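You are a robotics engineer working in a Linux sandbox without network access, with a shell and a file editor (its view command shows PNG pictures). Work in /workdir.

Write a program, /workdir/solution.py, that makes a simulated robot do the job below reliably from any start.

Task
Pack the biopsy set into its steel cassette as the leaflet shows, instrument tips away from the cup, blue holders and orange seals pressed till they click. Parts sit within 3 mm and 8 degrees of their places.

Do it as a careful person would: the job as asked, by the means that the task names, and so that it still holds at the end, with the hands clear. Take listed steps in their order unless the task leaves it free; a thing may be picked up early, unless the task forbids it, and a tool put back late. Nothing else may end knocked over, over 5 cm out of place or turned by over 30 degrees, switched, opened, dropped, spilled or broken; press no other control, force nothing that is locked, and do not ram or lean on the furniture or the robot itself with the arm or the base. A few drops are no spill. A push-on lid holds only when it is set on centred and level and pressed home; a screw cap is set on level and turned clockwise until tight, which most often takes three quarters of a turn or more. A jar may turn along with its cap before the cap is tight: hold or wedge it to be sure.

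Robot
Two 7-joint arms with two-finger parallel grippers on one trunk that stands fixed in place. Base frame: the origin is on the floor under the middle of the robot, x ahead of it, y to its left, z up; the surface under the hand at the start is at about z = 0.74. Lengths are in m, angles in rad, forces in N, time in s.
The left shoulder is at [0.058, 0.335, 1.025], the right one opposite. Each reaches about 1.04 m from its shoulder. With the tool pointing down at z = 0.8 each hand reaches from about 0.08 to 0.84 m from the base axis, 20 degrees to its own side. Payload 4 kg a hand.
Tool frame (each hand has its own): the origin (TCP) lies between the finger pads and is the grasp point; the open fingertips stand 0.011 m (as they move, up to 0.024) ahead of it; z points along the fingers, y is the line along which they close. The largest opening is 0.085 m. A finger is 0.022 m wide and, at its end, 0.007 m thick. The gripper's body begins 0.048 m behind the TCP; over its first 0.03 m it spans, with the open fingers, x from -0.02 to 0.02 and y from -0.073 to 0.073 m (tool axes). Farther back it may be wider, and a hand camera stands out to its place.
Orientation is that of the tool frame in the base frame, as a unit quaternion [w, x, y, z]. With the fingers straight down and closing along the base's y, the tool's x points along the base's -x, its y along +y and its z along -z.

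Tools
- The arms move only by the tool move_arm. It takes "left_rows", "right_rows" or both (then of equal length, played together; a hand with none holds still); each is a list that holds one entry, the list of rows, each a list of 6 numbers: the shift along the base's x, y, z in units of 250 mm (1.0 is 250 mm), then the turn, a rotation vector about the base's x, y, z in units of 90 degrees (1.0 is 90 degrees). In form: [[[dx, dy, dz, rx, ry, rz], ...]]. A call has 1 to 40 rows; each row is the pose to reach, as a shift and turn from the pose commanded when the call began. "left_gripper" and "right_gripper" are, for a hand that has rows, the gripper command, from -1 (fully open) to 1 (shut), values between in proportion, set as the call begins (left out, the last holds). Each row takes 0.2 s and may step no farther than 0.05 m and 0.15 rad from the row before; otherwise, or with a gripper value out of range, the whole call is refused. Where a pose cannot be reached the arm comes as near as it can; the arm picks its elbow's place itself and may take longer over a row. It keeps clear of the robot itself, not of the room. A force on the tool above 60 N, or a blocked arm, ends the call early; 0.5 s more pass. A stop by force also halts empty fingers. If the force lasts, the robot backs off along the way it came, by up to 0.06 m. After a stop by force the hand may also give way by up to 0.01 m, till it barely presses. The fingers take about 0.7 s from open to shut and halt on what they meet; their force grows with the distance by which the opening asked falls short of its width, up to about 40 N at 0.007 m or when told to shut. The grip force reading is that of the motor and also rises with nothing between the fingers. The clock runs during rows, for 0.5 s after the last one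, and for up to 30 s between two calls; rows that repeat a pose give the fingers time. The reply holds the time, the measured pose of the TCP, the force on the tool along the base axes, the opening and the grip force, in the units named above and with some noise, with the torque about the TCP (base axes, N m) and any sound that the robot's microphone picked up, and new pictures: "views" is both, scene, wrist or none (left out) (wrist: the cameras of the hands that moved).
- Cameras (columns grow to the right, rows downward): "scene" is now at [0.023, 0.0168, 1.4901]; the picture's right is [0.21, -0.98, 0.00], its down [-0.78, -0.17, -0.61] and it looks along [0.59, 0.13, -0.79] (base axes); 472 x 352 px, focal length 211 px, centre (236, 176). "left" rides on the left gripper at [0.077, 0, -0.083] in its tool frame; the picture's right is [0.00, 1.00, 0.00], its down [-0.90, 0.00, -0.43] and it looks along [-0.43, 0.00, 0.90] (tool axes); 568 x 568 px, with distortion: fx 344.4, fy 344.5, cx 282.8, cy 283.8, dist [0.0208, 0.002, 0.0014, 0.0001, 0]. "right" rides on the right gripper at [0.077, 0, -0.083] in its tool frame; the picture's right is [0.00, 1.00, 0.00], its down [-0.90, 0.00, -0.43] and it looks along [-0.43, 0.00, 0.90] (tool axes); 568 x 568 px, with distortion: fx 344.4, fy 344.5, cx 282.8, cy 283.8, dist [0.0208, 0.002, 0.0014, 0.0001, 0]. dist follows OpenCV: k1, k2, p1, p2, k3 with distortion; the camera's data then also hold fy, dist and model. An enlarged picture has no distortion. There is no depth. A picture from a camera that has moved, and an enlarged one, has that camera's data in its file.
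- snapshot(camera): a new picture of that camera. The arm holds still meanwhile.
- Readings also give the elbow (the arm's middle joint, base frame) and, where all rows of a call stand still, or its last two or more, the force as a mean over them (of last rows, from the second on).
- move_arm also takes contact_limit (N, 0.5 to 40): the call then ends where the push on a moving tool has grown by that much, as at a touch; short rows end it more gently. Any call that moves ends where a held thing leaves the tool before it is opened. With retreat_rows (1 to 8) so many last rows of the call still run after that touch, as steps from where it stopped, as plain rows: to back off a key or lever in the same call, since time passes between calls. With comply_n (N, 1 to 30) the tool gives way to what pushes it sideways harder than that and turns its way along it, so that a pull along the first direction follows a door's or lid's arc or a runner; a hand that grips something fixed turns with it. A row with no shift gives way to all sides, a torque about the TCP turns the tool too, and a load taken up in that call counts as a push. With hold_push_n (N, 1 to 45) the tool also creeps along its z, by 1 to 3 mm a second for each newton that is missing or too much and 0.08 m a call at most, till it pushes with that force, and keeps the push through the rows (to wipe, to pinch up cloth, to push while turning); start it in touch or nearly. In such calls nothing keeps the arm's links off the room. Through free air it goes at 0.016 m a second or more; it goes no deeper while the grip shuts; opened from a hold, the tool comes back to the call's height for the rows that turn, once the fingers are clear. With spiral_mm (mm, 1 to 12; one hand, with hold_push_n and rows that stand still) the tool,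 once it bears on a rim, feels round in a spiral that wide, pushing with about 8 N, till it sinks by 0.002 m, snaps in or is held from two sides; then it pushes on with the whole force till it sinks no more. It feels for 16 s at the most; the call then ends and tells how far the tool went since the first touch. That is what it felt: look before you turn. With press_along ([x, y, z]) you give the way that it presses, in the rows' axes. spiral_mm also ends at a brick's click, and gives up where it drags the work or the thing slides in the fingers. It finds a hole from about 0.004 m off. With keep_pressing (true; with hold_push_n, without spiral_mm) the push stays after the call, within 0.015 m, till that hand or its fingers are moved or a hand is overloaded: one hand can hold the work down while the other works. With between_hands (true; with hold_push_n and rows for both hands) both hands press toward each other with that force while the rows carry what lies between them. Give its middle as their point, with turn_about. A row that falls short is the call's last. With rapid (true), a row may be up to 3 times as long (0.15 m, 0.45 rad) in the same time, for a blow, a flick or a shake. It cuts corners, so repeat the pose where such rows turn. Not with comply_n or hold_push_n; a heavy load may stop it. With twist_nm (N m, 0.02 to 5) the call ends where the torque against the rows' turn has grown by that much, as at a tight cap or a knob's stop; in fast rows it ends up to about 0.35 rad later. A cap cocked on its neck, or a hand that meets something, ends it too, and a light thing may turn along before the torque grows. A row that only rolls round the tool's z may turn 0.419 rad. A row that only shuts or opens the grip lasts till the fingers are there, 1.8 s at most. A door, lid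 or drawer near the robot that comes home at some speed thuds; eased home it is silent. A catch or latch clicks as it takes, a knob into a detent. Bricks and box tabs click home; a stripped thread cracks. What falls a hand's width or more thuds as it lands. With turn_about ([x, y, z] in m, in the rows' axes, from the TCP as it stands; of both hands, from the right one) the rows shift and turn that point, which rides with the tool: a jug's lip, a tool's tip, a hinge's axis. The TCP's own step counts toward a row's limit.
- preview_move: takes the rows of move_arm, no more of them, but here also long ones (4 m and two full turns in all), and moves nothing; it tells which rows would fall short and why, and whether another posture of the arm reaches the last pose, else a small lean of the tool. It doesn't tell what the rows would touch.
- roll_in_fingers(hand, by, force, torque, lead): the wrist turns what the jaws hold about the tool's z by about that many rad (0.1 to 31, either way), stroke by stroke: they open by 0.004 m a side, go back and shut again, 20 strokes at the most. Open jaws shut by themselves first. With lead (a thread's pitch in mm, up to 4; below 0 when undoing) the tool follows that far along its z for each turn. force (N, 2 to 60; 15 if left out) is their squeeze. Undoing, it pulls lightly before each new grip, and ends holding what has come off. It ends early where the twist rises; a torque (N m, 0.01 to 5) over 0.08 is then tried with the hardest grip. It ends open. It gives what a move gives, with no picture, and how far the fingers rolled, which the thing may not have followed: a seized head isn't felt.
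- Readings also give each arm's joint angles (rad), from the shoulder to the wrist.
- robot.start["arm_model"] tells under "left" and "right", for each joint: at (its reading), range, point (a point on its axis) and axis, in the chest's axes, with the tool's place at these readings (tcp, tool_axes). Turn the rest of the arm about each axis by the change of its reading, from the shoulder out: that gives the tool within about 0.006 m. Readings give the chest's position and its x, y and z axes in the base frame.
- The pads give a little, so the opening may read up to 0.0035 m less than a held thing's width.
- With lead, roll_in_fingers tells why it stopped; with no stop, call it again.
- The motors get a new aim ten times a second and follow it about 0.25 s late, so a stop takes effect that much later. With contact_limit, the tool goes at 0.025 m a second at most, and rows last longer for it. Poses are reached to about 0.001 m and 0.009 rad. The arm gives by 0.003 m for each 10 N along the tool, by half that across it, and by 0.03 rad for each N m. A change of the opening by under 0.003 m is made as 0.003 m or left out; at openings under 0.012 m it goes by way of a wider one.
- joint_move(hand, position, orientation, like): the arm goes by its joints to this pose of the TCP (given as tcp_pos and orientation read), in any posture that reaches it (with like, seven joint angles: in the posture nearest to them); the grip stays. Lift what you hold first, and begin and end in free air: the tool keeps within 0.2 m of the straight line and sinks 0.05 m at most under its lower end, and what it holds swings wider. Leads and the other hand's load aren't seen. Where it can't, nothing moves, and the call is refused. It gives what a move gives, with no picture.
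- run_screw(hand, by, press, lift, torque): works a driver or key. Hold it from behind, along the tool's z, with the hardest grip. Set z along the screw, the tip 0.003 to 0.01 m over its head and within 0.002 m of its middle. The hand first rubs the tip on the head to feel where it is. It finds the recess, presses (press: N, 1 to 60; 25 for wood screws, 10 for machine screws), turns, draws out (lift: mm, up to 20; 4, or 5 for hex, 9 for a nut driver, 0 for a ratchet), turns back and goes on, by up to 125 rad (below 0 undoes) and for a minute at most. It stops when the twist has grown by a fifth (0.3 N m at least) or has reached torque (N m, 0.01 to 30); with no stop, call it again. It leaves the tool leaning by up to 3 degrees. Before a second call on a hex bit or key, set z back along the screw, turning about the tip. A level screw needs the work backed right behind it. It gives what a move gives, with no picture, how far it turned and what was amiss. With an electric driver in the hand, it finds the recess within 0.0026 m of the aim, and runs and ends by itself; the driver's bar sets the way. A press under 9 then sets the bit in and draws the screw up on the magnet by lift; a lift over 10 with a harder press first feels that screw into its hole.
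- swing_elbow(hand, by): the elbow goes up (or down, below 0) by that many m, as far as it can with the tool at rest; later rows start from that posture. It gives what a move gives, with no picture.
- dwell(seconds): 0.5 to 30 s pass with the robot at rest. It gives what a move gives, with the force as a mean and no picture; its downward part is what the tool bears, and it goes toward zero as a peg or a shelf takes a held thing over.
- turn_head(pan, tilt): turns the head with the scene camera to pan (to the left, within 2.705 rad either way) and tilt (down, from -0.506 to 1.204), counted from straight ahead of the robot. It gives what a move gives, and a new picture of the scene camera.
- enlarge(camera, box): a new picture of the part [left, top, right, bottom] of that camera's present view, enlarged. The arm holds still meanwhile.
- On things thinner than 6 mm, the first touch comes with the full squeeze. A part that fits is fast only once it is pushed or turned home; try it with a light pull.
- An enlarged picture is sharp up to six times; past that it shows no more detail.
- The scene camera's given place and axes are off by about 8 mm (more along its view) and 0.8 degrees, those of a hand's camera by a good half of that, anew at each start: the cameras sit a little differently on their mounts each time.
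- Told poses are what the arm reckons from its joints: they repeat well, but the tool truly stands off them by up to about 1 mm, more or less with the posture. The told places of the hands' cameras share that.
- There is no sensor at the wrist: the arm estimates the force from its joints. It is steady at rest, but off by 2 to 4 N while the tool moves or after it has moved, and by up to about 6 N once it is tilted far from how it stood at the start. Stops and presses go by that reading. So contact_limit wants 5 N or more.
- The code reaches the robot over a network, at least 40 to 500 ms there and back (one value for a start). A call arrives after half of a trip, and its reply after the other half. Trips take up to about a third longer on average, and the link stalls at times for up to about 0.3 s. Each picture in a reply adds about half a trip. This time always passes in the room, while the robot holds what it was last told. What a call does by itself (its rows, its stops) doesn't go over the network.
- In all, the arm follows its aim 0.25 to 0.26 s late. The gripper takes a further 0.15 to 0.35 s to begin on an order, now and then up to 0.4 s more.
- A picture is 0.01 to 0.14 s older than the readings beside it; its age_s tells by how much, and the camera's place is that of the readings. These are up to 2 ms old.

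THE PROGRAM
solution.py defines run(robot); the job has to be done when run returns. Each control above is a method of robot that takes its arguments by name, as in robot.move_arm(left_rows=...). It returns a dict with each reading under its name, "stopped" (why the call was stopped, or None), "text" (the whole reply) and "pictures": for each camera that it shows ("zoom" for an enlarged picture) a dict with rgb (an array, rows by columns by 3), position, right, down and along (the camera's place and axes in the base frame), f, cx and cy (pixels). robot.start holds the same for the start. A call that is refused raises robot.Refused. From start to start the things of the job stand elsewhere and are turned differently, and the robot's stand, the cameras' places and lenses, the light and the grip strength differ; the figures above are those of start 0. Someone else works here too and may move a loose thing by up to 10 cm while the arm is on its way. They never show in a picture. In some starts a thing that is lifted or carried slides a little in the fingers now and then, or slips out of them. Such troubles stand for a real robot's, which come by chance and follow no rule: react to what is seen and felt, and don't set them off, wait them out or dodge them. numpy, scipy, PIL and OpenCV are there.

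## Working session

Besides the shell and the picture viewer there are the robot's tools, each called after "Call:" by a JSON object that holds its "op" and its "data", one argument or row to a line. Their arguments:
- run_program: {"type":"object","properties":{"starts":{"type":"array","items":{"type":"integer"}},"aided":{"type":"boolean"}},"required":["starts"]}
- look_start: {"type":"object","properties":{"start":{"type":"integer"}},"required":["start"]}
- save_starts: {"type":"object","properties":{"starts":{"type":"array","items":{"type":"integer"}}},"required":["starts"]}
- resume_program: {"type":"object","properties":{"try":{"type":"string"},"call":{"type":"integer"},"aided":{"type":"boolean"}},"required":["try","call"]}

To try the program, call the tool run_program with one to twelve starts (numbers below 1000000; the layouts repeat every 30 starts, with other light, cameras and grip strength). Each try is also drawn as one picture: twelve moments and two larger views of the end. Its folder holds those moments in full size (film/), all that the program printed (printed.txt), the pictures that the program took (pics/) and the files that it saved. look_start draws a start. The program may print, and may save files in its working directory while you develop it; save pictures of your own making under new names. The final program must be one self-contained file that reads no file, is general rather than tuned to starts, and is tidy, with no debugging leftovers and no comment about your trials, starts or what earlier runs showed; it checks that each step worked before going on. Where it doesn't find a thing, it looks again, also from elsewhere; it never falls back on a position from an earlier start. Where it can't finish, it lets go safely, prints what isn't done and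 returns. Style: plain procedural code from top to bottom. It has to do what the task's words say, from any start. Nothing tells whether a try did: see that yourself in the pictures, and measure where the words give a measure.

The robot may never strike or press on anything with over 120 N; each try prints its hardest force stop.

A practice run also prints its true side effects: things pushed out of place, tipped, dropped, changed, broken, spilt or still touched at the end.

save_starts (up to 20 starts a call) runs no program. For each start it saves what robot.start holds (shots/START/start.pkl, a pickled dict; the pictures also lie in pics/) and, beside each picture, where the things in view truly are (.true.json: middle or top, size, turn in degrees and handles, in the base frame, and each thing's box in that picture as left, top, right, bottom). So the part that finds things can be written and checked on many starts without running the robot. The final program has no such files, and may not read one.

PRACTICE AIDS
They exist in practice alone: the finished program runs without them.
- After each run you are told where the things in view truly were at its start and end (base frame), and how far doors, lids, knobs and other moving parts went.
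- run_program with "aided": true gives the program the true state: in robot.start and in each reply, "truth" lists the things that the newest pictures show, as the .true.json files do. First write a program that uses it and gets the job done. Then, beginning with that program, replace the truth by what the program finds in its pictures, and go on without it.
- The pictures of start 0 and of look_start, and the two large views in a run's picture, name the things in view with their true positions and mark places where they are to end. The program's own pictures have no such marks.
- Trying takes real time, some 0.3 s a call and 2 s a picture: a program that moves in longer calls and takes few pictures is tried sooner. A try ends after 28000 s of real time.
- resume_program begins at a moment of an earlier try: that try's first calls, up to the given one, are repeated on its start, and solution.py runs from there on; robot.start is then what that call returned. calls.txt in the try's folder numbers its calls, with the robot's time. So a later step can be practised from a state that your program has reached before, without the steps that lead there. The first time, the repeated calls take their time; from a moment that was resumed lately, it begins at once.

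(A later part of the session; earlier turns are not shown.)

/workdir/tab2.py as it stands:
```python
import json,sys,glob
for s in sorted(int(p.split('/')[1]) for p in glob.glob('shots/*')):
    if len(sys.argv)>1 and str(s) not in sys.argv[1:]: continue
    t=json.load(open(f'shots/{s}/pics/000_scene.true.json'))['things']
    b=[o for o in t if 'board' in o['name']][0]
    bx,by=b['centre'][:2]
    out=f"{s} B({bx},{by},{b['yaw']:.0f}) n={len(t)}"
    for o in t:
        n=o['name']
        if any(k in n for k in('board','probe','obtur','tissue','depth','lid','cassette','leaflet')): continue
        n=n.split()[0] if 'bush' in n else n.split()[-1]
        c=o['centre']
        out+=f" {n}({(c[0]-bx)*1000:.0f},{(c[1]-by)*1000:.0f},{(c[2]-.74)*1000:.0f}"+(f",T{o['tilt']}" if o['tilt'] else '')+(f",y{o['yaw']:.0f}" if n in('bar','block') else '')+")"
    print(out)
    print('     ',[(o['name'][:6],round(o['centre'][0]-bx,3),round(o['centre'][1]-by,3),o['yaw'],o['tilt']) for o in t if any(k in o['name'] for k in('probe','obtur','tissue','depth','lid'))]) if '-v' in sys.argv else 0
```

```bash
cd /workdir && cat src/e_see.py src/f_find.py
```

```text
# ---------------------------------------------------------------- finding things in pictures

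def hidden(points, eye, things):
    """Which points these things keep from the eye's sight."""
    covered = np.zeros(len(points), bool)
    for name, pose in things:
        local = apply(inverse(pose), points)
        sight = apply(inverse(pose), eye) - local
        for piece in SHAPES[name]["solids"]:
            normals, offsets = piece["planes"][:, :3].T, piece["planes"][:, 3]
            rate = sight @ normals + 1e-12
            crossing = -(local @ normals + offsets + 0.15 * MM) / rate
            covered |= np.where(rate > 0, crossing, 1).min(axis=1) > np.where(rate < 0, crossing, 0).max(axis=1)
    return covered


def in_sight(view, points, things):
    pixels = project(view, points)
    seen = ((pixels > 4) & (pixels < len(view["rgb"]) - 5)).all(axis=1)
    seen[seen] = ~hidden(points[seen], view["camera"][:3, 3], [*things, *fingers(view["tool"], view["width"])])
    return seen


def outline(view, name, pose):
    """The points of a shape's outline and creases that a view shows, and the edges' directions there."""
    points, directions, n1, n2 = SHAPES[name]["edges"].transpose(1, 0, 2)
    sight = apply(inverse(pose), view["camera"][:3, 3]) - points
    faces = (n1 * sight).sum(axis=1) > 0, (n2 * sight).sum(axis=1) > 0
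    shown = (faces[0] != faces[1]) | (faces[0] & ((n1 * n2).sum(axis=1) < 0.5))
    points, directions = apply(pose, points[shown]), directions[shown] @ pose[:3, :3].T
    shown = ~hidden(points, view["camera"][:3, 3], [(name, pose)])
    return points[shown], directions[shown]


def edge_offsets(view, pixels, normals, reach):
    """How far along its normal each pixel's edge lies, within `reach` pixels, and how distinct it is."""
    stride = max(reach / 6, 0.5)
    steps = np.arange(-9, 10) * stride
    image = cv2.GaussianBlur(view["rgb"], (0, 0), max(0.6, 0.7 * stride))
    along = np.c_[-normals[:, 1], normals[:, 0]] * stride
    profile = sum(cv2.remap(image, np.float32((pixels + k * along)[:, None] + steps[:, None] * normals[:, None]),
                            None, cv2.INTER_LINEAR, borderMode=cv2.BORDER_REPLICATE) for k in (-2, 0, 2)) / 3
    slope = length(profile[:, 2:] - profile[:, :-2]) / (length(profile.mean(axis=1))[:, None] + 40)
    before, at, after = slope[:, :-2], slope[:, 1:-1], slope[:, 2:]
    peaks = np.where((at >= before) & (at > after), at, 0)
    best = (peaks / (peaks + 0.08) * np.exp(-(steps[2:-2] / stride / 7) ** 2)).argmax(axis=1)
    before, at, after, peak = (a[np.arange(len(best)), best] for a in (before, at, after, peaks))
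    offsets = steps[2:-2][best] + 0.5 * stride * (after - before) / np.maximum(2 * at - before - after, 1e-6)
    return np.clip(offsets, -8 * stride, 8 * stride), peak ** 2 / (peak ** 2 + 0.03 ** 2)


def refine(views, name, pose, slack, reaches=(4, 2.5, 1.5, 1), axes=np.eye(4), screens=()):
    """Draws a shape onto the edges in the views. Returns its pose and the share of its edges found.

    slack tells how far it may be off along the axes (mm) and about them (degrees).
    """
    slack = np.array(slack) * ([MM] * 3 + [np.pi / 180] * 3)
    frame, start, total = placed_at(axes, apply(pose, SHAPES[name]["middle"])), pose, np.zeros(6)
    for reach in reaches:
        rows, missing, lever = [], 0, placed_at(axes, apply(pose, SHAPES[name]["middle"]))
        for view in views:
            points, directions = outline(view, name, pose)
            seen = in_sight(view, points, screens)
            points, directions, missing = points[seen], directions[seen], missing + np.sum(~seen)
            if len(points) < 12:
                continue
            pixels, scale = project(view, points), pixel_size(view, frame[:3, 3]) / MM
            normals = unit(project(view, points + MM * directions) - pixels) @ [[0, 1], [-1, 0]]
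            offsets, weights = edge_offsets(view, pixels, normals, reach / scale)
            slopes = [((project(view, apply(lever @ nudge(step) @ inverse(lever), points)) - pixels) * normals).sum(axis=1)
                      for step in np.eye(6) * 1e-5]
            rows.append(np.c_[np.transpose(slopes) * 1e5 * scale * slack, offsets * scale, weights,
                              np.full(len(points), max(0.25, 0.7 * scale))])
        if not rows:
            return pose, 0.0
        rows = np.vstack(rows)
        slopes, offsets, weights, fine = rows[:, :6], *rows[:, 6:].T
        step = np.zeros(6)
        for tolerance in (0.6 * reach, 0.4 * reach, 0.25 * reach, 0.2 * reach):
            trust = weights / (1 + ((offsets - slopes @ step) / tolerance) ** 2) ** 2 / tolerance ** 2 * 30 / len(rows)
            step = np.linalg.solve(slopes.T * trust @ slopes + np.eye(6), slopes.T * trust @ offsets - total)
        total += step
        pose = frame @ nudge(total * slack) @ inverse(frame) @ start
    return pose, np.sum(weights * np.exp(-((offsets - slopes @ step) / (2 * fine)) ** 2)) / (len(rows) + 0.25 * missing)


def likeness(rgb, colour):
    """How well pixels match a colour, from 0 to 1; shade counts for little."""
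    wanted = np.log(np.float32(colour) + 10)
    excess = np.log(np.maximum(rgb, 0) + 10) - wanted
    shade = excess.mean(axis=-1)
    hue = length(excess - shade[..., None]) / (0.07 + 0.3 * length(wanted - wanted.mean()))
    return np.exp(-hue ** 2 - (shade / 0.6) ** 2)


def colour_match(view, name, pose):
    """How well the coloured solid of a part agrees with the picture."""
    part = SHAPES[name]
    points = apply(pose, part["middle"] + 0.7 * (part["solids"][0]["edges"][:, 0] - part["middle"]))
    pixels = project(view, points[in_sight(view, points, [])]).round().astype(int)
    return likeness(view["rgb"][pixels[:, 1], pixels[:, 0]], part["colour"]).mean() if len(pixels) else 0.0


def ground_at(point, name=None):
    """The height at which a part rests there: on its stand, the cassette's floor, the board or the table."""
    x, y, _ = apply(inverse(state["board"]), point) / MM
    if name in INSTRUMENTS and abs(x + 74) < 15 and abs(y - 221) < 60:
        level = 17.7
    elif name == "lid" and abs(x + 83) < 40 and abs(y) < 40:
        level = 16
    elif abs(x - 80) < 70 and abs(y) < 115:
        level = 12
    else:
        level = 8 if abs(x) < 170 and abs(y) < 290 else 0
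    return state["board"][2, 3] + level * MM


def stood(name, orientation, spot):
    """The pose of a shape that stands on the ground with its middle over a spot."""
    middle, corners = (apply(orientation, SHAPES[name][key]) for key in ("middle", "corners"))
    return placed_at(orientation, [*(spot - middle)[:2], ground_at(spot, name) - corners[:, 2].min()])


def stood_in_line(view, name, orientation, pixel):
    """The same, with its middle on the ray through a pixel."""
    pose = stood(name, orientation, cast(view, pixel, state["board"][2, 3] + 15 * MM)[0])
    return stood(name, orientation, cast(view, pixel, apply(pose, SHAPES[name]["middle"])[2])[0])


def edge_field(view, plane, half, pixel):
    """The strength and direction of the edges on a plane, as two channels of the doubled angle."""
    image = np.log(cv2.GaussianBlur(rectify(view, view["rgb"], plane, half, pixel), (0, 0), 0.7) + 25)
    slope = (cv2.Sobel(image, cv2.CV_32F, 1, 0) + 1j * cv2.Sobel(image, cv2.CV_32F, 0, 1)) / 8
    field = (slope ** 2).sum(axis=2) / ((np.abs(slope) ** 2).sum(axis=2) + 0.025 ** 2)
    return np.float32(np.dstack([field.real, field.imag]))


def scan(view, name, pixel, orientations, reach):
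    """Slides a shape's outline about a pixel in each orientation. Returns scores and poses, best first."""
    level = shift(*cast(view, pixel, state["board"][2, 3] + 8 * MM)[0])
    cell = np.clip(SHAPES[name]["size"] / 110, 0.7 * MM, 2 * MM)
    radius, leeway = int((0.62 * SHAPES[name]["size"] + 16 * MM) / cell), int(reach / cell)
    field = edge_field(view, level, (radius + leeway) * cell, cell)
    results = []
    for orientation in orientations:
        points, directions = outline(view, name, stood_in_line(view, name, orientation, pixel))
        a, b = ((cast(view, project(view, p), level[2, 3]) - level[:3, 3]) / cell for p in (points, points + MM * directions))
        doubled = 2 * np.arctan2((b - a)[:, 1], (b - a)[:, 0])
        cells = np.clip(a[:, :2].round().astype(int) + radius, 0, 2 * radius)
        kernel = np.zeros((2 * radius + 1, 2 * radius + 1, 2), np.float32)
        np.add.at(kernel, (cells[:, 1], cells[:, 0]), -np.c_[np.cos(doubled), np.sin(doubled)] / len(points))
        _, score, _, (u, v) = cv2.minMaxLoc(cv2.matchTemplate(field, kernel, cv2.TM_CCORR))
        spot = apply(level, np.array([u - leeway, v - leeway, 0]) * cell)
        results.append((score, stood_in_line(view, name, orientation, project(view, spot))))
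    return sorted(results, key=lambda result: -result[0])


def coloured_spots(view, name):
    """The pixels at which a part's colour gathers in a patch of about its size."""
    middle = cast(view, [len(view["rgb"]) / 2] * 2, state["board"][2, 3] + 15 * MM)[0]
    scale = pixel_size(view, middle)
    small = cv2.resize(view["rgb"], None, fx=0.5, fy=0.5, interpolation=cv2.INTER_AREA)
    like = likeness(small, SHAPES[name]["colour"])
    sigma = np.ptp(SHAPES[name]["solids"][0]["corners"], axis=0).max() / 4 / (2 * scale)
    gathered = cv2.GaussianBlur(like, (0, 0), sigma) - cv2.GaussianBlur(like, (0, 0), 2.5 * sigma)
    peaks = (gathered >= cv2.dilate(gathered, np.ones((2 * int(1.5 * sigma) + 3,) * 2))) & (gathered > 0.025)
    pixels = (np.argwhere(peaks)[np.argsort(-gathered[peaks]), ::-1] * 2 + 0.5).reshape(-1, 2)
    spots = cast(view, pixels, middle[2])
    along = apply(inverse(state["board"]), spots)[:, 0]
    return pixels[(along > -0.215) & (along < 0.37) & in_sight(view, spots, screens())][:14 if name == "cup" else 6]


def middle_of(name, pose):
    return apply(pose, SHAPES[name]["middle"])


def core(name, pose):
    """Points inside the coloured solid of a part."""
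    return apply(pose, 0.8 * SHAPES[name]["solids"][0]["edges"][:, 0] + 0.2 * SHAPES[name]["middle"])


def overlap(first, second):
    return cKDTree(core(*first)).query(core(*second))[0].min() < 2.5 * MM or length(middle_of(*first) - middle_of(*second)) < 11 * MM


def possible(name, pose, solids):
    """Whether a part could be there: on the table, and inside no fixture and no packed part."""
    upper = core(name, pose)
    upper = upper[upper[:, 2] >= np.percentile(upper[:, 2], 75)]
    return (apply(inverse(state["board"]), middle_of(name, pose))[0] > -0.212 and gaps(upper, solids).min() > -0.5 * MM
            and not any(overlap((name, pose), thing) for thing in packed_things() if thing[0] == name))


def screens():
    return [thing for thing in fixtures() if thing[0] in ("walls", "leaflet")]


def fit_loose(views, name, pose):
    tilt = 7 if name in ("bar", "block") else 4
    pose, quality = refine(views, name, pose, (5, 5, 3, tilt, tilt, 5), screens=screens())
    return {"name": name, "pose": pose, "quality": quality * min(1, 0.4 + max(colour_match(view, name, pose) for view in views))}


def detect(view, name, any_way_up=False):
    """All that looks like this part in a view."""
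    size, solids = SHAPES[name]["size"], obstacles(fixtures() + packed_things())
    step = int(np.clip(0.6 / size, 3, 15))
    found = []
    for pixel in coloured_spots(view, name):
        for rest, period in RESTS[KIND[name]][:3 if any_way_up else 1 if name == "cup" else 2]:
            ranked = scan(view, name, pixel, [turn(Z, yaw) @ rest for yaw in range(0, period, step)], 0.2 * size + 6 * MM)
            turned_round = [r for r in ranked if angle_between(r[1][:3, 2], ranked[0][1][:3, 2]) > 120]
            for score, pose in ranked[:1] + turned_round[:1]:
                if score > 0.2 and colour_match(view, name, pose) > 0.15 and possible(name, pose, solids):
                    found.append(fit_loose([view], name, pose))
    return [part for part in found if part["quality"] > 0.3 and possible(name, part["pose"], solids)]


def count_loose(name):
    """How many parts of this name are not yet packed."""
    return [step[0] for step in STEPS].count(name) - [thing[0] for thing in state["packed"]].count(name)


def remember(found):
    """Keeps, of the old and the new sightings, the best that agree with the set and with each other."""
    kept = []
    for part in sorted(found + state["loose"], key=lambda part: -part["quality"]):
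        refuted = any(name == part["name"] and length(spot - middle_of(name, part["pose"])) < 10 * MM
                      and part["quality"] < quality + 0.1 for name, spot, quality in state["refuted"])
        if not refuted and [k["name"] for k in kept].count(part["name"]) < count_loose(part["name"]) and not any(
                overlap((part["name"], part["pose"]), (k["name"], k["pose"])) for k in kept):
            kept.append(part)
    state["loose"] = kept


def forget(part):
    state["loose"] = [kept for kept in state["loose"] if kept is not part]


def take_stock(view, but=None, any_way_up=None):
    """Brings the list of loose parts up to date with a view; what it fails to show counts as doubtful."""
    for part in state["loose"]:
        if part["name"] != but and in_sight(view, core(part["name"], part["pose"]), screens()).mean() > 0.8:
            part["quality"] = max(0.2, fit_loose([view], part["name"], part["pose"])["quality"])
    remember([part for name in KIND if name != but and count_loose(name) for part in detect(view, name, name == any_way_up)])
    note("stock", "; ".join("%s %.2f %s" % (p["name"], p["quality"], np.round(middle_of(p["name"], p["pose"]) / MM).astype(int).tolist()) for p in state["loose"]))  #D


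# ---------------------------------------------------------------- looking for parts

def look_round(hand, dx=0.0, dy=0.0):
    """Pictures of the table on a hand's side."""
    views = []
    for x, y in ((0.19, 0.13), (0.19, 0.4), (-0.11, 0.4), (-0.11, 0.13)):
        spot = apply(state["board"], np.array([x + dx, (y + dy) * SIDE[hand], 0]))
        look_from(hand, spot + [-0.06, 0, 0.38])
        views.append(photo(hand, spot, 0.21))
    return views


def find_leaflet(views):
    """Fits the leaflet's stand, which the hands have to keep clear of."""
    face, best = apply(state["board"], np.array([0.32, 0, 0.088])), 0.15
    for view in views:
        if in_sight(view, face[None], [])[0]:
            pose = scan(view, "leaflet", project(view, face), [turn(Z, yaw) for yaw in range(-14, 15, 2)], 0.07)[0][1]
            pose, quality = refine(views, "leaflet", pose, (20, 20, 1, 0.1, 0.1, 3), reaches=(16, 10, 6, 3, 2))
            note("leaflet", "%.2f" % quality, brief(inverse(state["board"]) @ pose))  #D
            if quality > best and apply(inverse(state["board"]), pose[:3, 3])[0] > 0.185:
                state["leaflet"], best = pose, quality


def settle(views, part):
    """Where a fitted part is nearly level on even ground, sets it down exactly and fits it there again."""
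    name, pose = part["name"], part["pose"]
    for rest, _ in RESTS[KIND[name]]:
        up, wanted = pose[2, :3], rest[2, :3] * [1, np.sign(pose[2, 1] + 1e-9), 1]
        if KIND[name] not in ("block", "bar", "lid"):
            wanted = np.r_[unit(up[:2] + 1e-9) * length(wanted[:2]), wanted[2]]
        level = stood(name, pose @ spin(np.cross(wanted, up)), middle_of(name, pose))
        if angle_between(up, wanted) < 7 and abs(middle_of(name, level) - middle_of(name, pose))[2] < 2.5 * MM:
            level, quality = refine(views, name, level, (2, 2, 0.2, 0.1, 0.1, 2), reaches=(2, 1.2, 1), screens=screens())
            if quality > 0.85 * refine(views, name, pose, [0.1] * 6, reaches=(1,), screens=screens())[1]:
                return {**part, "pose": level}
    sunk = [ground_at(corner) - corner[2] for corner in apply(pose, SHAPES[name]["corners"])]
    return {**part, "pose": shift(z=max([depth for depth in sunk if depth < 3.5 * MM] + [0])) @ pose}


def examine(part):
    """Looks at a part's place from two sides. Returns the part with its exact pose, or None if it is gone."""
    name, spot = part["name"], middle_of(part["name"], part["pose"])
    hand = min(HANDS, key=lambda hand: length(spot - shoulder(hand)))
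    ahead = unit((spot - shoulder(hand)) * [1, 1, 0])
    by_leaflet = apply(inverse(state["board"]), spot)[0] > 0.15
    eye = spot + (0.3 * Z - 0.05 * ahead if by_leaflet else 0.22 * Z - 0.02 * ahead)
    views = []
    for side, half in ((-1, 0.13), (1, 0.07)):
        look_from(hand, eye + 0.075 * side * np.cross(Z, ahead))
        views.append(photo(hand, spot, max(half, 0.6 * SHAPES[name]["size"])))
    guesses = [part] + [guess for view in views for guess in detect(view, name, any_way_up=True)]
    fits = [fit_loose(views, name, guess["pose"]) for guess in guesses
            if length(middle_of(name, guess["pose"]) - spot) < 0.025]
    best = max(fits, key=lambda fit: fit["quality"])
    note("examine", name, " ".join("%.2f/%d" % (fit["quality"], angle_between(fit["pose"][:3, 2], Z)) for fit in fits), brief(best["pose"]), versus(name, best["pose"]))  #D
    forget(part)
    if best["quality"] < 0.4 or not possible(name, best["pose"], obstacles(fixtures() + packed_things())):
        state["refuted"].append((name, spot, part["quality"]))
        take_stock(views[0])
        return None
    best = settle(views, best)
    note("settled", brief(best["pose"]), versus(name, best["pose"]))  #D
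    remember([{**best, "quality": 2}])
    take_stock(views[0], but=name)
    found = state["loose"][0]
    found["quality"] = best["quality"]
    return found


def locate(name):
    """Finds a loose part: where it was last seen, else round that place, else all over the table."""
    rounds = [(0, 0), (0.05, -0.13), (-0.03, 0.13)]
    while True:
        known = [part for part in state["loose"] if part["name"] == name]
        if known:
            part = max(known, key=lambda part: part["quality"] - 0.3 * part.get("failures", 0))
            found = examine(part)
            if found:
                return found
            if not any(other_part["name"] == name for other_part in state["loose"]):
                spot = middle_of(name, part["pose"])
                hand = min(HANDS, key=lambda hand: length(spot - shoulder(hand)))
                look_from(hand, spot + [-0.06, 0, 0.36])
                take_stock(photo(hand, spot, 0.18), any_way_up=name)
        elif rounds:
            offsets = rounds.pop(0)
            for hand in HANDS:
                for view in look_round(hand, *offsets):
                    take_stock(view, any_way_up=name)
        else:
            raise Trouble("it is nowhere to be seen")
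```

```bash
cd /workdir && cat src/g_plan.py src/h_hand.py src/z_run.py; cat ev.sh lg.sh build.sh
```

```text
# ---------------------------------------------------------------- choosing grips

FLAT_LEANS = (0, 8, 16, 24, 32, 40)
ROUND_LEANS = (0, 8, 16, 24, 32, 38, 52, 70, 90, 110, 128, 142)


def grip(frame, width, lean, x, z, cost=0.0, gives=False):
    """The tool in a part's frame: fingertips at (x, z) of a frame, closing along its y and leaning about it."""
    pose = frame @ shift(x * MM, 0, z * MM) @ turn(Y, -lean) @ DOWN @ shift(z=-fingertip(width * MM))
    return {"pose": pose, "width": width * MM, "cost": cost, "gives": gives}


def corner_drop(lean):
    """How far the corner of a leaning fingertip lies under its middle (mm)."""
    return 11 * abs(np.sin(np.radians(lean)))


def both_ways(leans):
    return sorted({sign * lean for lean in leans for sign in (-1, 1)})


def awkward(lean):
    """A slight lean that lifts the camera shows best where a held part is."""
    return min(((lean - 14) / 30) ** 2, 1.5)


def flat_grips(frame, width, bottom, rim):
    return [grip(frame, width, lean, 0, max(bottom, rim + 2 + corner_drop(lean)), awkward(lean)) for lean in both_ways(FLAT_LEANS)]


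def turning_grips(frame, width, radius, bottom, top, rim):
    """Grips from all round a section; the steep ones clear the seat's rim, the others the ground when it lies."""
    grips = []
    for lean in both_ways(ROUND_LEANS):
        x = -np.sign(lean) * max(corner_drop(90 - lean) + 1.5 - radius, -4)
        if abs(lean) <= 32:
            x, z = 0, max(bottom, rim + 2 + corner_drop(lean))
        elif abs(lean) <= 52:
            z = max(bottom, 2 + corner_drop(lean))
        else:
            z = min((bottom + top) / 2, top - 2 - corner_drop(lean) if abs(lean) >= 128 else top)
        grips.append(grip(frame, width, lean, x, z, awkward(lean)))
    return grips


def round_grips(radius, bottom, top, rim):
    """The same for a round part, and grips on its two ends for when it lies hard by something."""
    ends = [grip(seat(0, 0, top / 2, ON_SIDE), top, 0, x, -3.5, 1.5) for x in (-6, 0, 6)]
    return turning_grips(UPRIGHT, 2 * radius, radius, bottom, top, rim) + ends


ACROSS = turn(Z, 90)
GRIPS = {
    "block": flat_grips(UPRIGHT, 24, 8, 6) + turning_grips(ACROSS, 72, 12, 6, 15, 6),
    "bar": flat_grips(UPRIGHT, 12, 11, 7.5) + [
        grip(seat(45, 0, 11.5, turn(X, side)) @ turn(Z, 90 + 90 * way), 23, way * lean, 0, corner_drop(lean) - 4.8,
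             lean / 60, gives=True) for side in (-90, 90) for way in (-1, 1) for lean in FLAT_LEANS],
    "instrument": [grip(LYING @ turn(Z, way), 14, lean, 0, corner_drop(lean) / 2 - 3.5, awkward(lean))
                   for way in (0, 180) for lean in both_ways(FLAT_LEANS)],
    "bush": round_grips(6.5, 17, 29, 11),
    "vial": round_grips(8, 21, 32, 10),
    "cup": round_grips(18, 12, 28, 7),
    "seal": round_grips(9, 5.5, 17, 1.5),
    "lid": flat_grips(UPRIGHT, 14, 8, 4.5) + flat_grips(ACROSS, 60, 8, 4.5),
}
OPEN_TO_TAKE, OPEN_TO_LEAVE, DETOUR = 8 * MM, 4 * MM, 3.0
MEETINGS = [shift(0.5, 0, 0.88) @ turn(Z, yaw) @ turn(X, roll) for yaw in range(0, 360, 30) for roll in (-60, -45, -30, 30, 45, 60)]


def symmetries(name):
    return np.array([turn(Z, angle) for angle in range(0, 360, 180 if KIND[name] in ("block", "bar", "lid") else 15)])


def free_places(name, solids):
    """Poses on free, even ground in which a part can be set down to be gripped anew."""
    halo = np.array([turn(Z, angle)[:3, 0] * 0.018 for angle in range(0, 360, 45)])
    offsets = sorted(itertools.product(np.arange(-2, 3) * 0.02, repeat=2), key=length)
    places = []
    for x, y in ((-0.12, -0.21), (0.08, -0.21), (0.08, 0.21), (-0.05, -0.36), (0.05, 0.36)):
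        for rest, period in RESTS[KIND[name]][:1 if KIND[name] in ("block", "bar") else 2]:
            for yaw, (dx, dy) in itertools.product(range(0, period, 45), offsets):
                if places and places[-1][0] == (x, y, period, yaw):
                    continue
                pose = stood(name, turn(Z, yaw) @ rest, apply(state["board"], np.array([x + dx, y + dy, 0])))
                points = (apply(pose, SHAPES[name]["edges"][::9, 0])[:, None] + halo).reshape(-1, 3)
                ground = [ground_at(points[i]) for i in (*points.argmin(axis=0), *points.argmax(axis=0))]
                points[:, 2] = ground[0] + 2 * MM
                if np.ptp(ground) == 0 and gaps(points, solids).min() > MM:
                    places.append(((x, y, period, yaw), pose))
    return [pose for _, pose in places]


def crowding(tool, width, solids):
    """A cost for how near the gripper comes to things; inf where it would run into one."""
    gap = gaps(apply(tool, gripper_points(width)), solids) / MM
    return np.inf if gap.min() < -1.2 else np.sum(2 * np.maximum(1 - gap / 4, 0) ** 2 + 10 * np.maximum(0.2 - gap, 0))


def hands_clash(giver, giver_width, taker, taker_width):
    clouds = apply(giver, gripper_points(giver_width + OPEN_TO_TAKE)), apply(taker, gripper_points(taker_width + OPEN_TO_TAKE))
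    return cKDTree(clouds[0]).query(clouds[1], distance_upper_bound=0.012)[0].min() < np.inf


def plan(name, goal, part=None, holder=None):
    """The cheapest way to bring a resting or held part to its goal; with no goal, to any free place.

    It may lead over free places and, for a bar, from hand to hand. Returns its stops in order, each as
    (what to do, hand, number of the grip, pose of the part).
    """
    grips, turns, solids = list(GRIPS[KIND[name]]), symmetries(name), obstacles(surroundings(but=part))
    nodes = [("seat", goal)] if goal is not None else []
    if holder:
        held = state["held"][holder]
        grips[held["grip"]] = {**grips[held["grip"]], "pose": inverse(held["pose"])}
    else:
        nodes.append(("start", part["pose"]))
        for tilt in (-12, 12) if KIND[name] in ("block", "bar") else ():
            tilted = spin(part["pose"][:3, 0] * np.radians(tilt)) @ placed_at(part["pose"], 0) @ shift(*-SHAPES[name]["middle"])
            nodes.append(("askew", shift(*middle_of(name, part["pose"]) + 2.5 * MM * Z) @ tilted))
    nodes += [("place", pose) for pose in free_places(name, solids)] + [("meeting", pose) for pose in MEETINGS * (name == "bar")]
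    roles, poses = np.array([role for role, _ in nodes]), np.array([pose for _, pose in nodes])
    gives, meeting = np.array([g["gives"] for g in grips]), roles == "meeting"

    # The tables run over node, hand, grip and symmetry.
    tools = poses[:, None, None] @ turns[None, None] @ np.array([g["pose"] for g in grips])[None, :, None]
    cost = np.stack([postures(hand, tools.reshape(-1, 4, 4))[1].reshape(tools.shape[:3]) for hand in HANDS], axis=1)
    cost += np.array([g["cost"] for g in grips])[:, None] + DETOUR * (roles == "askew")[:, None, None, None]
    lowest = (tools[..., 2, :3] @ SHAPES["palm"]["corners"].T).min(axis=-1) + tools[..., 2, 3]
    cost += np.where((lowest < state["board"][2, 3] + 10 * MM) | (tools[..., 2, 2] > -0.3), np.inf, 0)[:, None]
    for h, hand in enumerate(HANDS):
        cost[meeting, h] += np.where(-tools[meeting][..., 1, 2] * SIDE[hand] > 0.3, 0, np.inf)
    cost[np.ix_(meeting, [0, 1], gives, [1])] = np.inf
    cannot_put = np.where(np.isin(roles, ("start", "askew"))[:, None] | np.outer(meeting, ~gives), np.inf, 0)[:, None]
    cannot_take = np.where((roles == "seat")[:, None] | np.outer(meeting, gives), np.inf, 0)[:, None]
    ends, checked = roles == ("place" if goal is None else "seat"), set()

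    while True:
        put, take = cost.min(axis=3) + cannot_put, cost.min(axis=3) + cannot_take
        carry = np.full(put.shape[1:], np.inf)
        for _ in range(5):
            leave = (take + carry).min(axis=2)
            onward = DETOUR + np.where(meeting[:, None], leave[:, ::-1], leave.min(axis=1, keepdims=True))
            onward[ends] = 0
            carry = (put + onward[:, :, None]).min(axis=0)
        route = []
        if holder:
            h, g = HANDS.index(holder), held["grip"]
            total = carry[h, g]
        else:
            totals = np.where(np.isin(roles, ("start", "askew"))[:, None, None], take + carry, np.inf)
            n, h, g = np.unravel_index(totals.argmin(), totals.shape)
            total, route = totals.min(), [("take", n, h, g)]
        if total == np.inf:
            raise Trouble("no grip reaches it")
        while True:
            n = (put[:, h, g] + onward[:, h]).argmin()
            route.append((roles[n], n, h, g))
            if ends[n]:
                break
            options = take[n] + carry + np.where(meeting[n] & (np.arange(2) == h), np.inf, 0)[:, None]
            h, g = np.unravel_index(options.argmin(), options.shape)
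            route.append(("take", n, h, g))
        stops, settled = [], True
        for i, (action, n, h, g) in enumerate(route):
            s = cost[n, h, g].argmin()
            stops.append((action, HANDS[h], g, poses[n] @ turns[s]))
            if (n, g, s) not in checked:
                checked.add((n, g, s))
                spare = OPEN_TO_LEAVE / 2 if action == "seat" else OPEN_TO_TAKE
                cost[n, :, g, s] += crowding(tools[n, g, s], grips[g]["width"] + spare, solids)
                settled = False
            if action == "take" and meeting[n]:
                giving = grips[route[i - 1][3]]
                if hands_clash(poses[n] @ giving["pose"], giving["width"], tools[n, g, s], grips[g]["width"]):
                    cost[meeting, :, g, s], settled = np.inf, False
        if settled:
            note("plan", name, "%.2f" % total, len(checked), *["| %s %s g%d %.1f %s" % (a, hand, g, cost[r[1], r[2], g].min(), np.round(np.r_[(pose @ grips[g]["pose"])[:3, 3] / MM, np.degrees(rotvec(pose @ grips[g]["pose"] @ DOWN))]).astype(int).tolist()) for (a, hand, g, pose), r in zip(stops, route)])  #D
            return stops


# ---------------------------------------------------------------- handling parts

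def line_up(hand, target):
    """Goes to a pose and trims the aim until the readings agree with it."""
    aim = target
    for _ in range(4):
        if not move(hand, aim, rest=2):
            raise Trouble("stopped while lining up")
        miss, tilt = (target - tool_pose(hand))[:3, 3], rotvec(target @ inverse(tool_pose(hand)))
        if length(miss[:2]) < 0.35 * MM and abs(miss[2]) < 1.2 * MM and length(tilt) < 0.006:
            return
        aim = placed_at(spin(0.6 * tilt) @ aim, aim[:3, 3] + 0.6 * miss)


def advance(hand, point, way=-Z):
    """Feels its way along a direction to the level of a point. Returns how far short of it the tool stays."""
    def short():
        return (point - tool_pose(hand)[:3, 3]) @ way

    move(hand, shift(*way * short()) @ state["aim"][hand], step=3 * MM, rest=1, contact_limit=6)
    return short()


def back_off(hand, distance, way=-Z):
    move(hand, shift(*-way * distance) @ tool_pose(hand), step=0.012)


def still_held(hand):
    """Notices a part that has left the fingers, and notes the ground below as the place to look for it."""
    held = state["held"].get(hand)
    if held and opening(hand) < held["width"] - 6 * MM:
        pose = stood(held["name"], RESTS[KIND[held["name"]]][0][0], middle_of(held["name"], held_pose(hand)))
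        del state["held"][hand]
        if not state["held"]:
            state["loose"].append({"name": held["name"], "pose": pose, "quality": 0.2})
        note("LOST", held["name"])  #D
    return hand in state["held"]


def last_look(hand, name, pose, slack, axes=np.eye(4)):
    """Fits a part once more, as the hand that is about to take it sees it."""
    view = photo(hand, middle_of(name, pose), max(0.6 * SHAPES[name]["size"], 0.035))
    seen, quality = refine([view], name, pose, slack, axes=axes, screens=screens())
    match = colour_match(view, name, seen)
    note("last look", name, "%.2f %.2f" % (quality, match), brief(placed_at(seen @ inverse(pose), middle_of(name, seen) - middle_of(name, pose))), versus(name, seen))  #D
    if quality < 0.3 or match < 0.1:
        raise Trouble("it is no longer there")
    return seen


def close_on(hand, name, pose, number, way):
    """Brings the open fingers round a part, shuts them and notes how it lies in them."""
    chosen = GRIPS[KIND[name]][number]
    tool = pose @ chosen["pose"]
    line_up(hand, shift(*-way * 0.022) @ tool)
    short = advance(hand, tool[:3, 3], way)
    if short < 2.5 * MM:
        if short > 0.8 * MM:
            back_off(hand, 0.5 * MM, way)
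        before = tool_pose(hand)
        move(hand, width=0)
        if -5 * MM < opening(hand) - chosen["width"] < 1.5 * MM:
            off = inverse(before) @ tool
            in_hand = shift(off[0, 3], 0, off[2, 3]) @ spin(Y * rotvec(off)[1]) @ inverse(chosen["pose"])
            state["held"][hand] = {"name": name, "pose": in_hand, "grip": number, "width": chosen["width"]}
            return
        move(hand, width=chosen["width"] + OPEN_TO_TAKE)
    back_off(hand, 0.045, way)
    raise Trouble("the fingers missed it")


def pick(hand, part, pose, number):
    """Picks a resting part up; pose is the part's as the grip was planned for it."""
    name, chosen = part["name"], GRIPS[KIND[part["name"]]][number]
    park(other(hand))
    travel(hand, shift(z=0.045) @ pose @ chosen["pose"], width=chosen["width"] + OPEN_TO_TAKE)
    seen = last_look(hand, name, part["pose"], (1.5, 1.5, 0.3, 0.3, 0.3, 1.5))
    close_on(hand, name, seen @ inverse(part["pose"]) @ pose, number, -Z)
    forget(part)
    move(hand, shift(z=0.03) @ state["aim"][hand], step=0.01)


def sight_held(hand):
    """Measures how a part lies in the fingers now."""
    if not still_held(hand):
        raise Trouble("it slipped out of the fingers")
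    held = state["held"][hand]
    name = held["name"]
    view = photo(hand, middle_of(name, held_pose(hand)), max(0.6 * SHAPES[name]["size"], 0.028))
    pose, quality = refine([view], name, view["tool"] @ held["pose"], (1, 0.5, 2, 0.7, 3, 0.7), axes=view["tool"])
    note("in hand", name, "%.2f" % quality, brief(inverse(view["tool"]) @ pose @ inverse(held["pose"])), versus(name, pose))  #D
    if quality > 0.25:
        held["pose"] = inverse(view["tool"]) @ pose


def let_go(hand, way=-Z):
    held = state["held"].pop(hand)
    move(hand, width=held["width"] + OPEN_TO_LEAVE)
    if state["reply"][hand + "_grasp_force"] > 10:
        move(hand, width=opening(hand) + OPEN_TO_LEAVE)
    back_off(hand, 0.045, way)


def hand_over(giver, pose, number, taken_as):
    """Holds a part out in a pose and takes it with the other hand."""
    taker, name = other(giver), state["held"][giver]["name"]
    chosen = GRIPS[KIND[name]][number]
    park(taker)
    travel(giver, pose @ inverse(state["held"][giver]["pose"]))
    sight_held(giver)
    tool = held_pose(giver) @ inverse(pose) @ taken_as @ chosen["pose"]
    way = tool[:3, 2]
    travel(taker, shift(*-way * 0.05) @ tool, width=chosen["width"] + OPEN_TO_TAKE)
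    seen = last_look(taker, name, tool @ inverse(chosen["pose"]), (1.2, 1.2, 1.2, 0.7, 0.7, 0.7))
    close_on(taker, name, seen, number, way)
    let_go(giver, tool_pose(giver)[:3, 2])
    park(giver)


def set_down(hand, pose):
    """Sets the held part on a free place."""
    name = state["held"][hand]["name"]
    travel(hand, shift(z=0.02) @ pose @ inverse(state["held"][hand]["pose"]))
    sight_held(hand)
    tool = pose @ inverse(state["held"][hand]["pose"])
    line_up(hand, shift(z=0.008) @ tool)
    advance(hand, tool[:3, 3] - 2 * MM * Z)
    back_off(hand, 0.3 * MM)
    state["loose"].append({"name": name, "pose": held_pose(hand), "quality": 0.9})
    let_go(hand)


def press(hand, level, push, unloaded, clicks):
    """Pushes straight down, harder step by step, until a click or until the tool is at a level and bears."""
    spot, heard = tool_pose(hand)[:3, 3], state["clicks"]
    for _ in range(16):
        load = force(hand) - unloaded
        if state["clicks"] > heard or load[2] > push or (not clicks and load[2] > 0.6 * push and tool_pose(hand)[2, 3] < level):
            break
        down = np.clip(0.5 * (push + 2 - load[2]), 1, 5) * MM
        aside = 0.5 * (spot - tool_pose(hand)[:3, 3]) + 0.1 * MM * load + 0.1 * down * unit(shoulder(hand) - spot)
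        if not move(hand, shift(*aside[:2], -down) @ state["aim"][hand], step=2.6 * MM, rest=1):
            break
    return state["clicks"] > heard


def insert(hand, seat_in_cassette, turned, depth, push):
    """Puts the held part into its seat and presses it home if it is a push fit."""
    held = state["held"][hand]
    name = held["name"]
    travel(hand, shift(z=depth + 0.012) @ state["cassette"] @ seat_in_cassette @ turned @ inverse(held["pose"]))
    sight_held(hand)
    sight_cassette(photo(hand, (state["cassette"] @ seat_in_cassette)[:3, 3], 0.1))
    goal = state["cassette"] @ seat_in_cassette @ turned
    tool = goal @ inverse(held["pose"])
    line_up(hand, shift(z=depth + 0.003) @ tool)
    unloaded, heard = force(hand), state["clicks"]
    short = advance(hand, tool[:3, 3] - MM * Z) - MM
    note("short %.1f" % (short / MM))  #D
    if short > depth - 1.2 * MM:
        move(hand, hold_push_n=9, spiral_mm=3, press_along=[0, 0, -1])
        state["aim"][hand] = tool_pose(hand)
    if push and state["clicks"] == heard:
        press(hand, tool[2, 3] + MM, push, unloaded, KIND[name] != "bush")
    short = (tool_pose(hand) - tool)[2, 3]
    back_off(hand, 0.5 * MM)
    note("INSERTED", name, "short %.1f" % (short / MM), "clicks", state["clicks"] - heard)  #D
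    if short > 2.5 * MM and state["clicks"] == heard:
        back_off(hand, depth + 0.012)
        raise Trouble("it does not go in")
    let_go(hand)
    view = photo(hand, middle_of(name, goal), max(0.6 * SHAPES[name]["size"], 0.035))
    seen, quality = refine([view], name, goal, (0.7, 0.7, 3, 2, 2, 2), screens=screens())
    note("CHECK", name, "%.2f" % quality, brief(placed_at(seen @ inverse(goal), (seen - goal)[:3, 3])), versus(name, goal))  #D


def pack(name, seat_in_cassette, depth, push):
    """Does one step of the leaflet; after a mishap it finds the part again and starts afresh."""
    for attempt in range(10):
        try:
            goal = state["cassette"] @ seat_in_cassette
            holder = next((hand for hand in HANDS if still_held(hand)), None)
            part = None if holder else locate(name)
            stops = plan(name, goal, part, holder)
            for i, (action, hand, number, pose) in enumerate(stops):
                if action == "take" and i == 0:
                    pick(hand, part, pose, number)
                elif action == "meeting":
                    hand_over(hand, pose, *stops[i + 1][2:])
                elif action == "place":
                    set_down(hand, pose)
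                    break
                elif action == "seat":
                    insert(hand, seat_in_cassette, inverse(goal) @ pose, depth * MM, push)
                    state["packed"].append((name, seat_in_cassette))
                    return True
        except (Trouble, state["robot"].Refused) as trouble:
            note("TROUBLE", name, trouble)  #D
            state["troubles"] = state.get("troubles", 0) + 1  #D
            if state["troubles"] > 5: return False  #D
    return False


# ---------------------------------------------------------------- the job

def get_ready(robot):
    """Calibrates both hand cameras on the cassette and takes stock of the table."""
    state.update(robot=robot, reply=robot.start, lens=robot.start["pictures"], clicks=0,
                 held={}, loose=[], packed=[], refuted=[])
    state["aim"] = {hand: tool_pose(hand) for hand in HANDS}
    state["mount"] = {hand: inverse(tool_pose(hand)) @ told_camera(state["lens"][hand]) for hand in HANDS}
    state["skew"] = {hand: np.eye(4) for hand in HANDS}
    state["balance"] = {hand: np.ones(3, np.float32) for hand in HANDS}
    state["cassette"] = find_cassette("left")
    views = []
    for hand in HANDS:
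        state["board"] = state["cassette"] @ shift(-0.08, 0, -FLOOR_HEIGHT)
        state["leaflet"] = state["board"] @ shift(0.19)
        park(other(hand))
        calibrate(hand)
        state["board"] = state["cassette"] @ shift(-0.08, 0, -FLOOR_HEIGHT)
        views += look_round(hand)
    state["board"] = refine(views, "board", state["board"], (2, 2, 0.3, 0.01, 0.01, 1), screens=screens())[0]
    note("board", brief(state["board"]))  #D
    find_leaflet(views)
    remember([part for view in views for name in KIND for part in detect(view, name)])
    note("stock", "; ".join("%s %.2f %s" % (p["name"], p["quality"], np.round(middle_of(p["name"], p["pose"]) / MM).astype(int).tolist()) for p in state["loose"]))  #D


def run(robot):
    get_ready(robot)
    for step in STEPS:
        note("STEP", step[0])  #D
        if not pack(*step):
            print("Not done:", step[0])
            break
    for hand in HANDS:
        park(hand)
#!/bin/bash
# events only
/workdir/lg.sh $1 "${2:-STEP}" 400 | grep -v -e ' stock ' -e ' photo ' -e settled | grep -E -v '^ ?[0-9.]+ [0-9]+ [lr] \[.* [0-9.]+$' | sed -E 's/^ ?([0-9.]+) [0-9]+ /\1 /; s/ yaw [-0-9.]+//; s/TRUE est-true/T/' | cut -c1-${3:-200}
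#!/bin/bash
# lg.sh run [from-pattern] : compact log
f=/workdir/runs/$1/log.txt
sed -e 's/, /,/g' -e 's/  */ /g' $f | sed -n "/${2:-.}/,\$p" | cut -c1-${3:-260}
#!/bin/bash
cd /workdir
if [ "$1" = "-f" ]; then cat src/[a-s]_*.py src/z_run.py | grep -v '#D$' > solution.py
else cat src/[a-s]_*.py src/${1:-z_run.py} > solution.py; fi
python3 -m py_compile solution.py && wc -l solution.py
```

```bash
cd /workdir && for r in 014_start1 014_start6; do ./lg.sh $r "STEP" 420 | grep -i -E "spiral|felt|sank|rim|two sides" | cut -c1-400; done; ./lg.sh 014_start1 "STEP white bush" 200 | sed -n '/in hand/,/CHECK/p' | head -30; tail -3 runs/014_start1/log.txt | cut -c1-100; python3 tab2.py 2>/dev/null | head -5
```

```text
 224.3 28 r [634.1,-86.9,786.8] [1.0,-17.1,-0.9] err [-0.6,-1.6,-3.7] F [0.7,-1.2,3.1] w 0.0239 33.5 the right tool went since the first touch: [-0.0014,-0.0016,0.0002] stopped in row 1 (right hand): it sank and bears again,or is held from two sides; the commanded pose is now the measured one
 440.6 36 r [659.1,-7.5,788.2] [1.3,-16.8,-0.2] err [-1.2,-0.8,-3.4] F [0.9,1.5,1.3] w 0.012 33.3 the right tool went since the first touch: [-0.0012,-0.001,-0.0027] stopped in row 1 (right hand): it sank and bears again,or is held from two sides; the commanded pose is now the measured one
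1013.1 61 l [638.8,-46.9,796.0] [-5.0,-16.0,-29.4] err [-0.6,0.2,-8.9] F [1.9,0.6,0.3] w 0.0155 33.8 the left tool went since the first touch: [-0.0006,0.0001,-0.009] stopped in row 1 (left hand): it sank and bears again,or is held from two sides; the commanded pose is now the measured one
 373.3 34 r [612.1,-107.6,789.0] [0.5,-8.6,0.8] err [1.0,-2.0,-3.5] F [-0.2,0.8,0.1] w 0.0125 40.5 the right tool went since the first touch: [0.0006,-0.0018,-0.0035] stopped in row 1 (right hand): it sank and bears again,or is held from two sides; the commanded pose is now the measured one
 831.5 58 r [585.0,-149.3,796.0] [-1.5,-18.7,-15.2] err [-3.4,-0.1,-8.4] F [1.4,0.9,2.5] w 0.0152 40.6 the right tool went since the first touch: [-0.0036,-0.0001,-0.0001] stopped in row 1 (right hand): it sank and bears again,or is held from two sides; the commanded pose is now the measured one
 744.8 55 in hand white bush 0.88 [-0.1,-0.6,0.8] [-0.2,-0.2,-0.0] TRUE est-true [0.3,1.2,-1.0] yaw -69.0 tilt 1 (est 0.5)
 747.2 55 photo 72 right
 747.2 55 cassette 46 45 [-0.32,0.1,-0.01,0.02]
 749.4 55 r [612.2,-86.7,812.1] [0.2,-7.9,0.5] err [-0.9,-0.2,0.3] F [-0.8,-1.6,2.3] w 0.012 34.3
 751.0 55 r [613.2,-86.6,812.2] [0.2,-8.3,0.1] err [-0.4,-0.2,0.6] F [-0.8,-1.1,2.3] w 0.012 33.8
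 753.0 55 r [613.1,-86.4,806.7] [0.2,-8.1,0.1] err [-0.5,0.0,10.5] F [-0.6,-0.2,2.2] w 0.012 33.4 stopped in row 5 (right hand): the force on the tool changed by as much as was asked; the commanded po
 753.0 55 short 8.9
 754.5 55 r [613.0,-86.1,804.5] [0.3,-8.3,0.1] err [0.3,0.4,2.8] F [-2.5,0.0,5.8] w 0.012 33.3
 756.1 55 r [613.0,-86.2,802.6] [0.3,-8.5,0.1] err [0.9,0.5,5.9] F [-1.2,-0.7,9.5] w 0.012 33.5
 757.6 55 r [613.3,-86.1,800.3] [0.3,-8.6,0.1] err [1.6,0.9,8.6] F [-2.6,-2.1,14.5] w 0.012 33.6
 759.2 55 r [613.5,-86.2,798.2] [0.5,-8.9,0.1] err [2.5,1.2,11.5] F [-2.1,-0.9,16.5] w 0.012 33.6
 760.8 55 r [613.4,-86.2,796.6] [0.3,-8.9,-0.0] err [3.1,1.5,14.9] F [-3.6,-1.4,23.7] w 0.012 33.5
 762.3 55 r [613.6,-86.3,795.4] [0.5,-9.3,-0.0] err [4.2,1.7,18.7] F [-3.2,-1.3,27.2] w 0.012 34.0
 763.9 55 r [613.8,-86.4,793.1] [0.5,-9.2,0.1] err [5.3,1.9,21.4] F [-2.2,-2.2,30.5] w 0.012 34.0
 765.4 55 r [613.8,-86.4,793.1] [0.3,-9.4,-0.0] err [6.2,2.2,26.4] F [-3.7,-2.7,37.7] w 0.012 34.0
 767.0 55 r [614.0,-86.3,793.2] [0.3,-9.2,0.1] err [0.2,0.1,-0.4] F [0.7,0.3,2.6] w 0.012 33.4
 767.0 55 INSERTED white bush short -4.7 clicks 0
 769.0 55 r [613.9,-86.5,794.2] [0.2,-9.4,0.1] err [0.1,-0.1,0.6] F [-0.3,0.1,2.4] w 0.0172 0.0
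 770.8 55 r [613.1,-86.2,839.5] [0.2,-9.4,0.1] err [-0.8,0.3,0.3] F [-0.2,-0.2,1.7] w 0.0172 0.1
 772.4 55 photo 73 right
 772.4 55 CHECK white bush 0.85 [0.4,0.2,-1.3] [0.2,0.6,-0.1] TRUE est-true [-0.9,0.1,-0.3] yaw -68.0 tilt 0 (est 0.0)
 812.5 57 in hand black bush 0.83 [-1.0,0.0,2.2] [-0.1,2.5,-0.3] TRUE est-true [1.0,1.8,-0.3] yaw 112.0 tilt 1 (est 2.6)
 814.8 57 r [665.2,-252.4,788.5] [52.7,-52.4,78.1] err [-0.1,-0.2,0.2] F [-2.3,2.4,-0.9] w 0.012 33.4
 816.7 57 r [664.8,-252.5,779.6] [53.0,-52.5,78.1] err [-0.5,-0.3,1.6] F [-2.8,2.1,2.1] w 0.012 33.6
 817.9 57 r [664.8,-252.4,779.7] [52.8,-52.4,78.0] err [0.0,0.1,-0.2] F [-1.5,2.4,0.2] w 0.012 33.9
 819.8 57 r [664.8,-252.5,779.6] [52.7,-52.4,78.1] err [0.0,0.0,-0.3] F [-1.6,2.1,-0.5] w 0.0172 0.1
 821.5 57 r [664.8,-252.8,824.5] [52.7,-52.4,78.1] err [0.0,-0.3,-0.1] F [-3.0,3.5,-0.4] w 0.0172 0.0
 826.7 57 r [609.0,-307.7,888.4] [0.2,-18.1,2.9] err [-0.4,-0.5,0.6] F [0.5,-1.7,2.5] w 0.0848 0.0
 828.3 57 photo 78 right
 831.2 57 r [584.9,-171.6,887.8] [2.4,-17.9,16.9] err [-0.3,-0.1,-0.0] F [-0.1,-2.2,1.9] w 0.0848 0.0
1275.6    69     photo 121 right
1275.6    69 CHECK seal 0.97 [0.2, 0.1, 0.5] [0.1, -0.0, 0.1] TRUE est-true [0.3, 0.1, -1.2] yaw -68
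1281.1    69      r [359.5, -519.9, 1030.6] [0.7, 5.1, -31.6] err [-0.5, 0.1, 0.6] F [0.4, 0.3, 2.3]
0 B(0.635,0.1,-90) n=16 white(63,-225,22) black(53,-279,22) pink(-195,-168,14) cup(-99,-239,22) vial(-80,-326,16) bar(-50,397,6,T90,y-177) bar(68,287,14,T90,y-51) block(137,-284,15,y-132) seal(-158,-187,16) seal(-17,-376,8)
1 B(0.585,0.0,-90) n=16 white(52,-269,22) black(113,-305,6,T86) pink(-197,12,14) cup(60,-189,22) vial(-116,-241,24) bar(-178,241,12,T76,y180) bar(104,246,14,T90,y140) block(110,-255,15,y-90) seal(249,-301,8) seal(-54,-271,16)
2 B(0.585,0.05,-90) n=16 white(25,-225,22) black(-14,-301,14) pink(-93,-324,14) cup(250,-320,14) vial(168,-268,24) bar(44,315,12,T91,y90) bar(-90,412,6,T90,y-69) block(110,-255,15,y-90) seal(-186,-122,8) seal(-120,-380,8)
3 B(0.585,0.0,-90) n=16 white(70,-220,22) black(105,-297,14) pink(-181,-171,14) cup(138,-177,22) vial(-185,-26,16) bar(-196,154,6,T90,y-8) bar(72,301,13,T91,y90) block(110,-255,15,y-90) seal(-40,-330,8) seal(-20,-379,8)
4 B(0.635,0.05,-90) n=16 white(25,-225,22) black(40,-281,22) pink(-69,-362,14) cup(227,-340,14) vial(-187,6,16) bar(-63,375,6,T90,y-6) bar(149,374,6,T90,y-34) block(110,-255,15,y-90) seal(-197,125,8) seal(-201,-194,8)
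```

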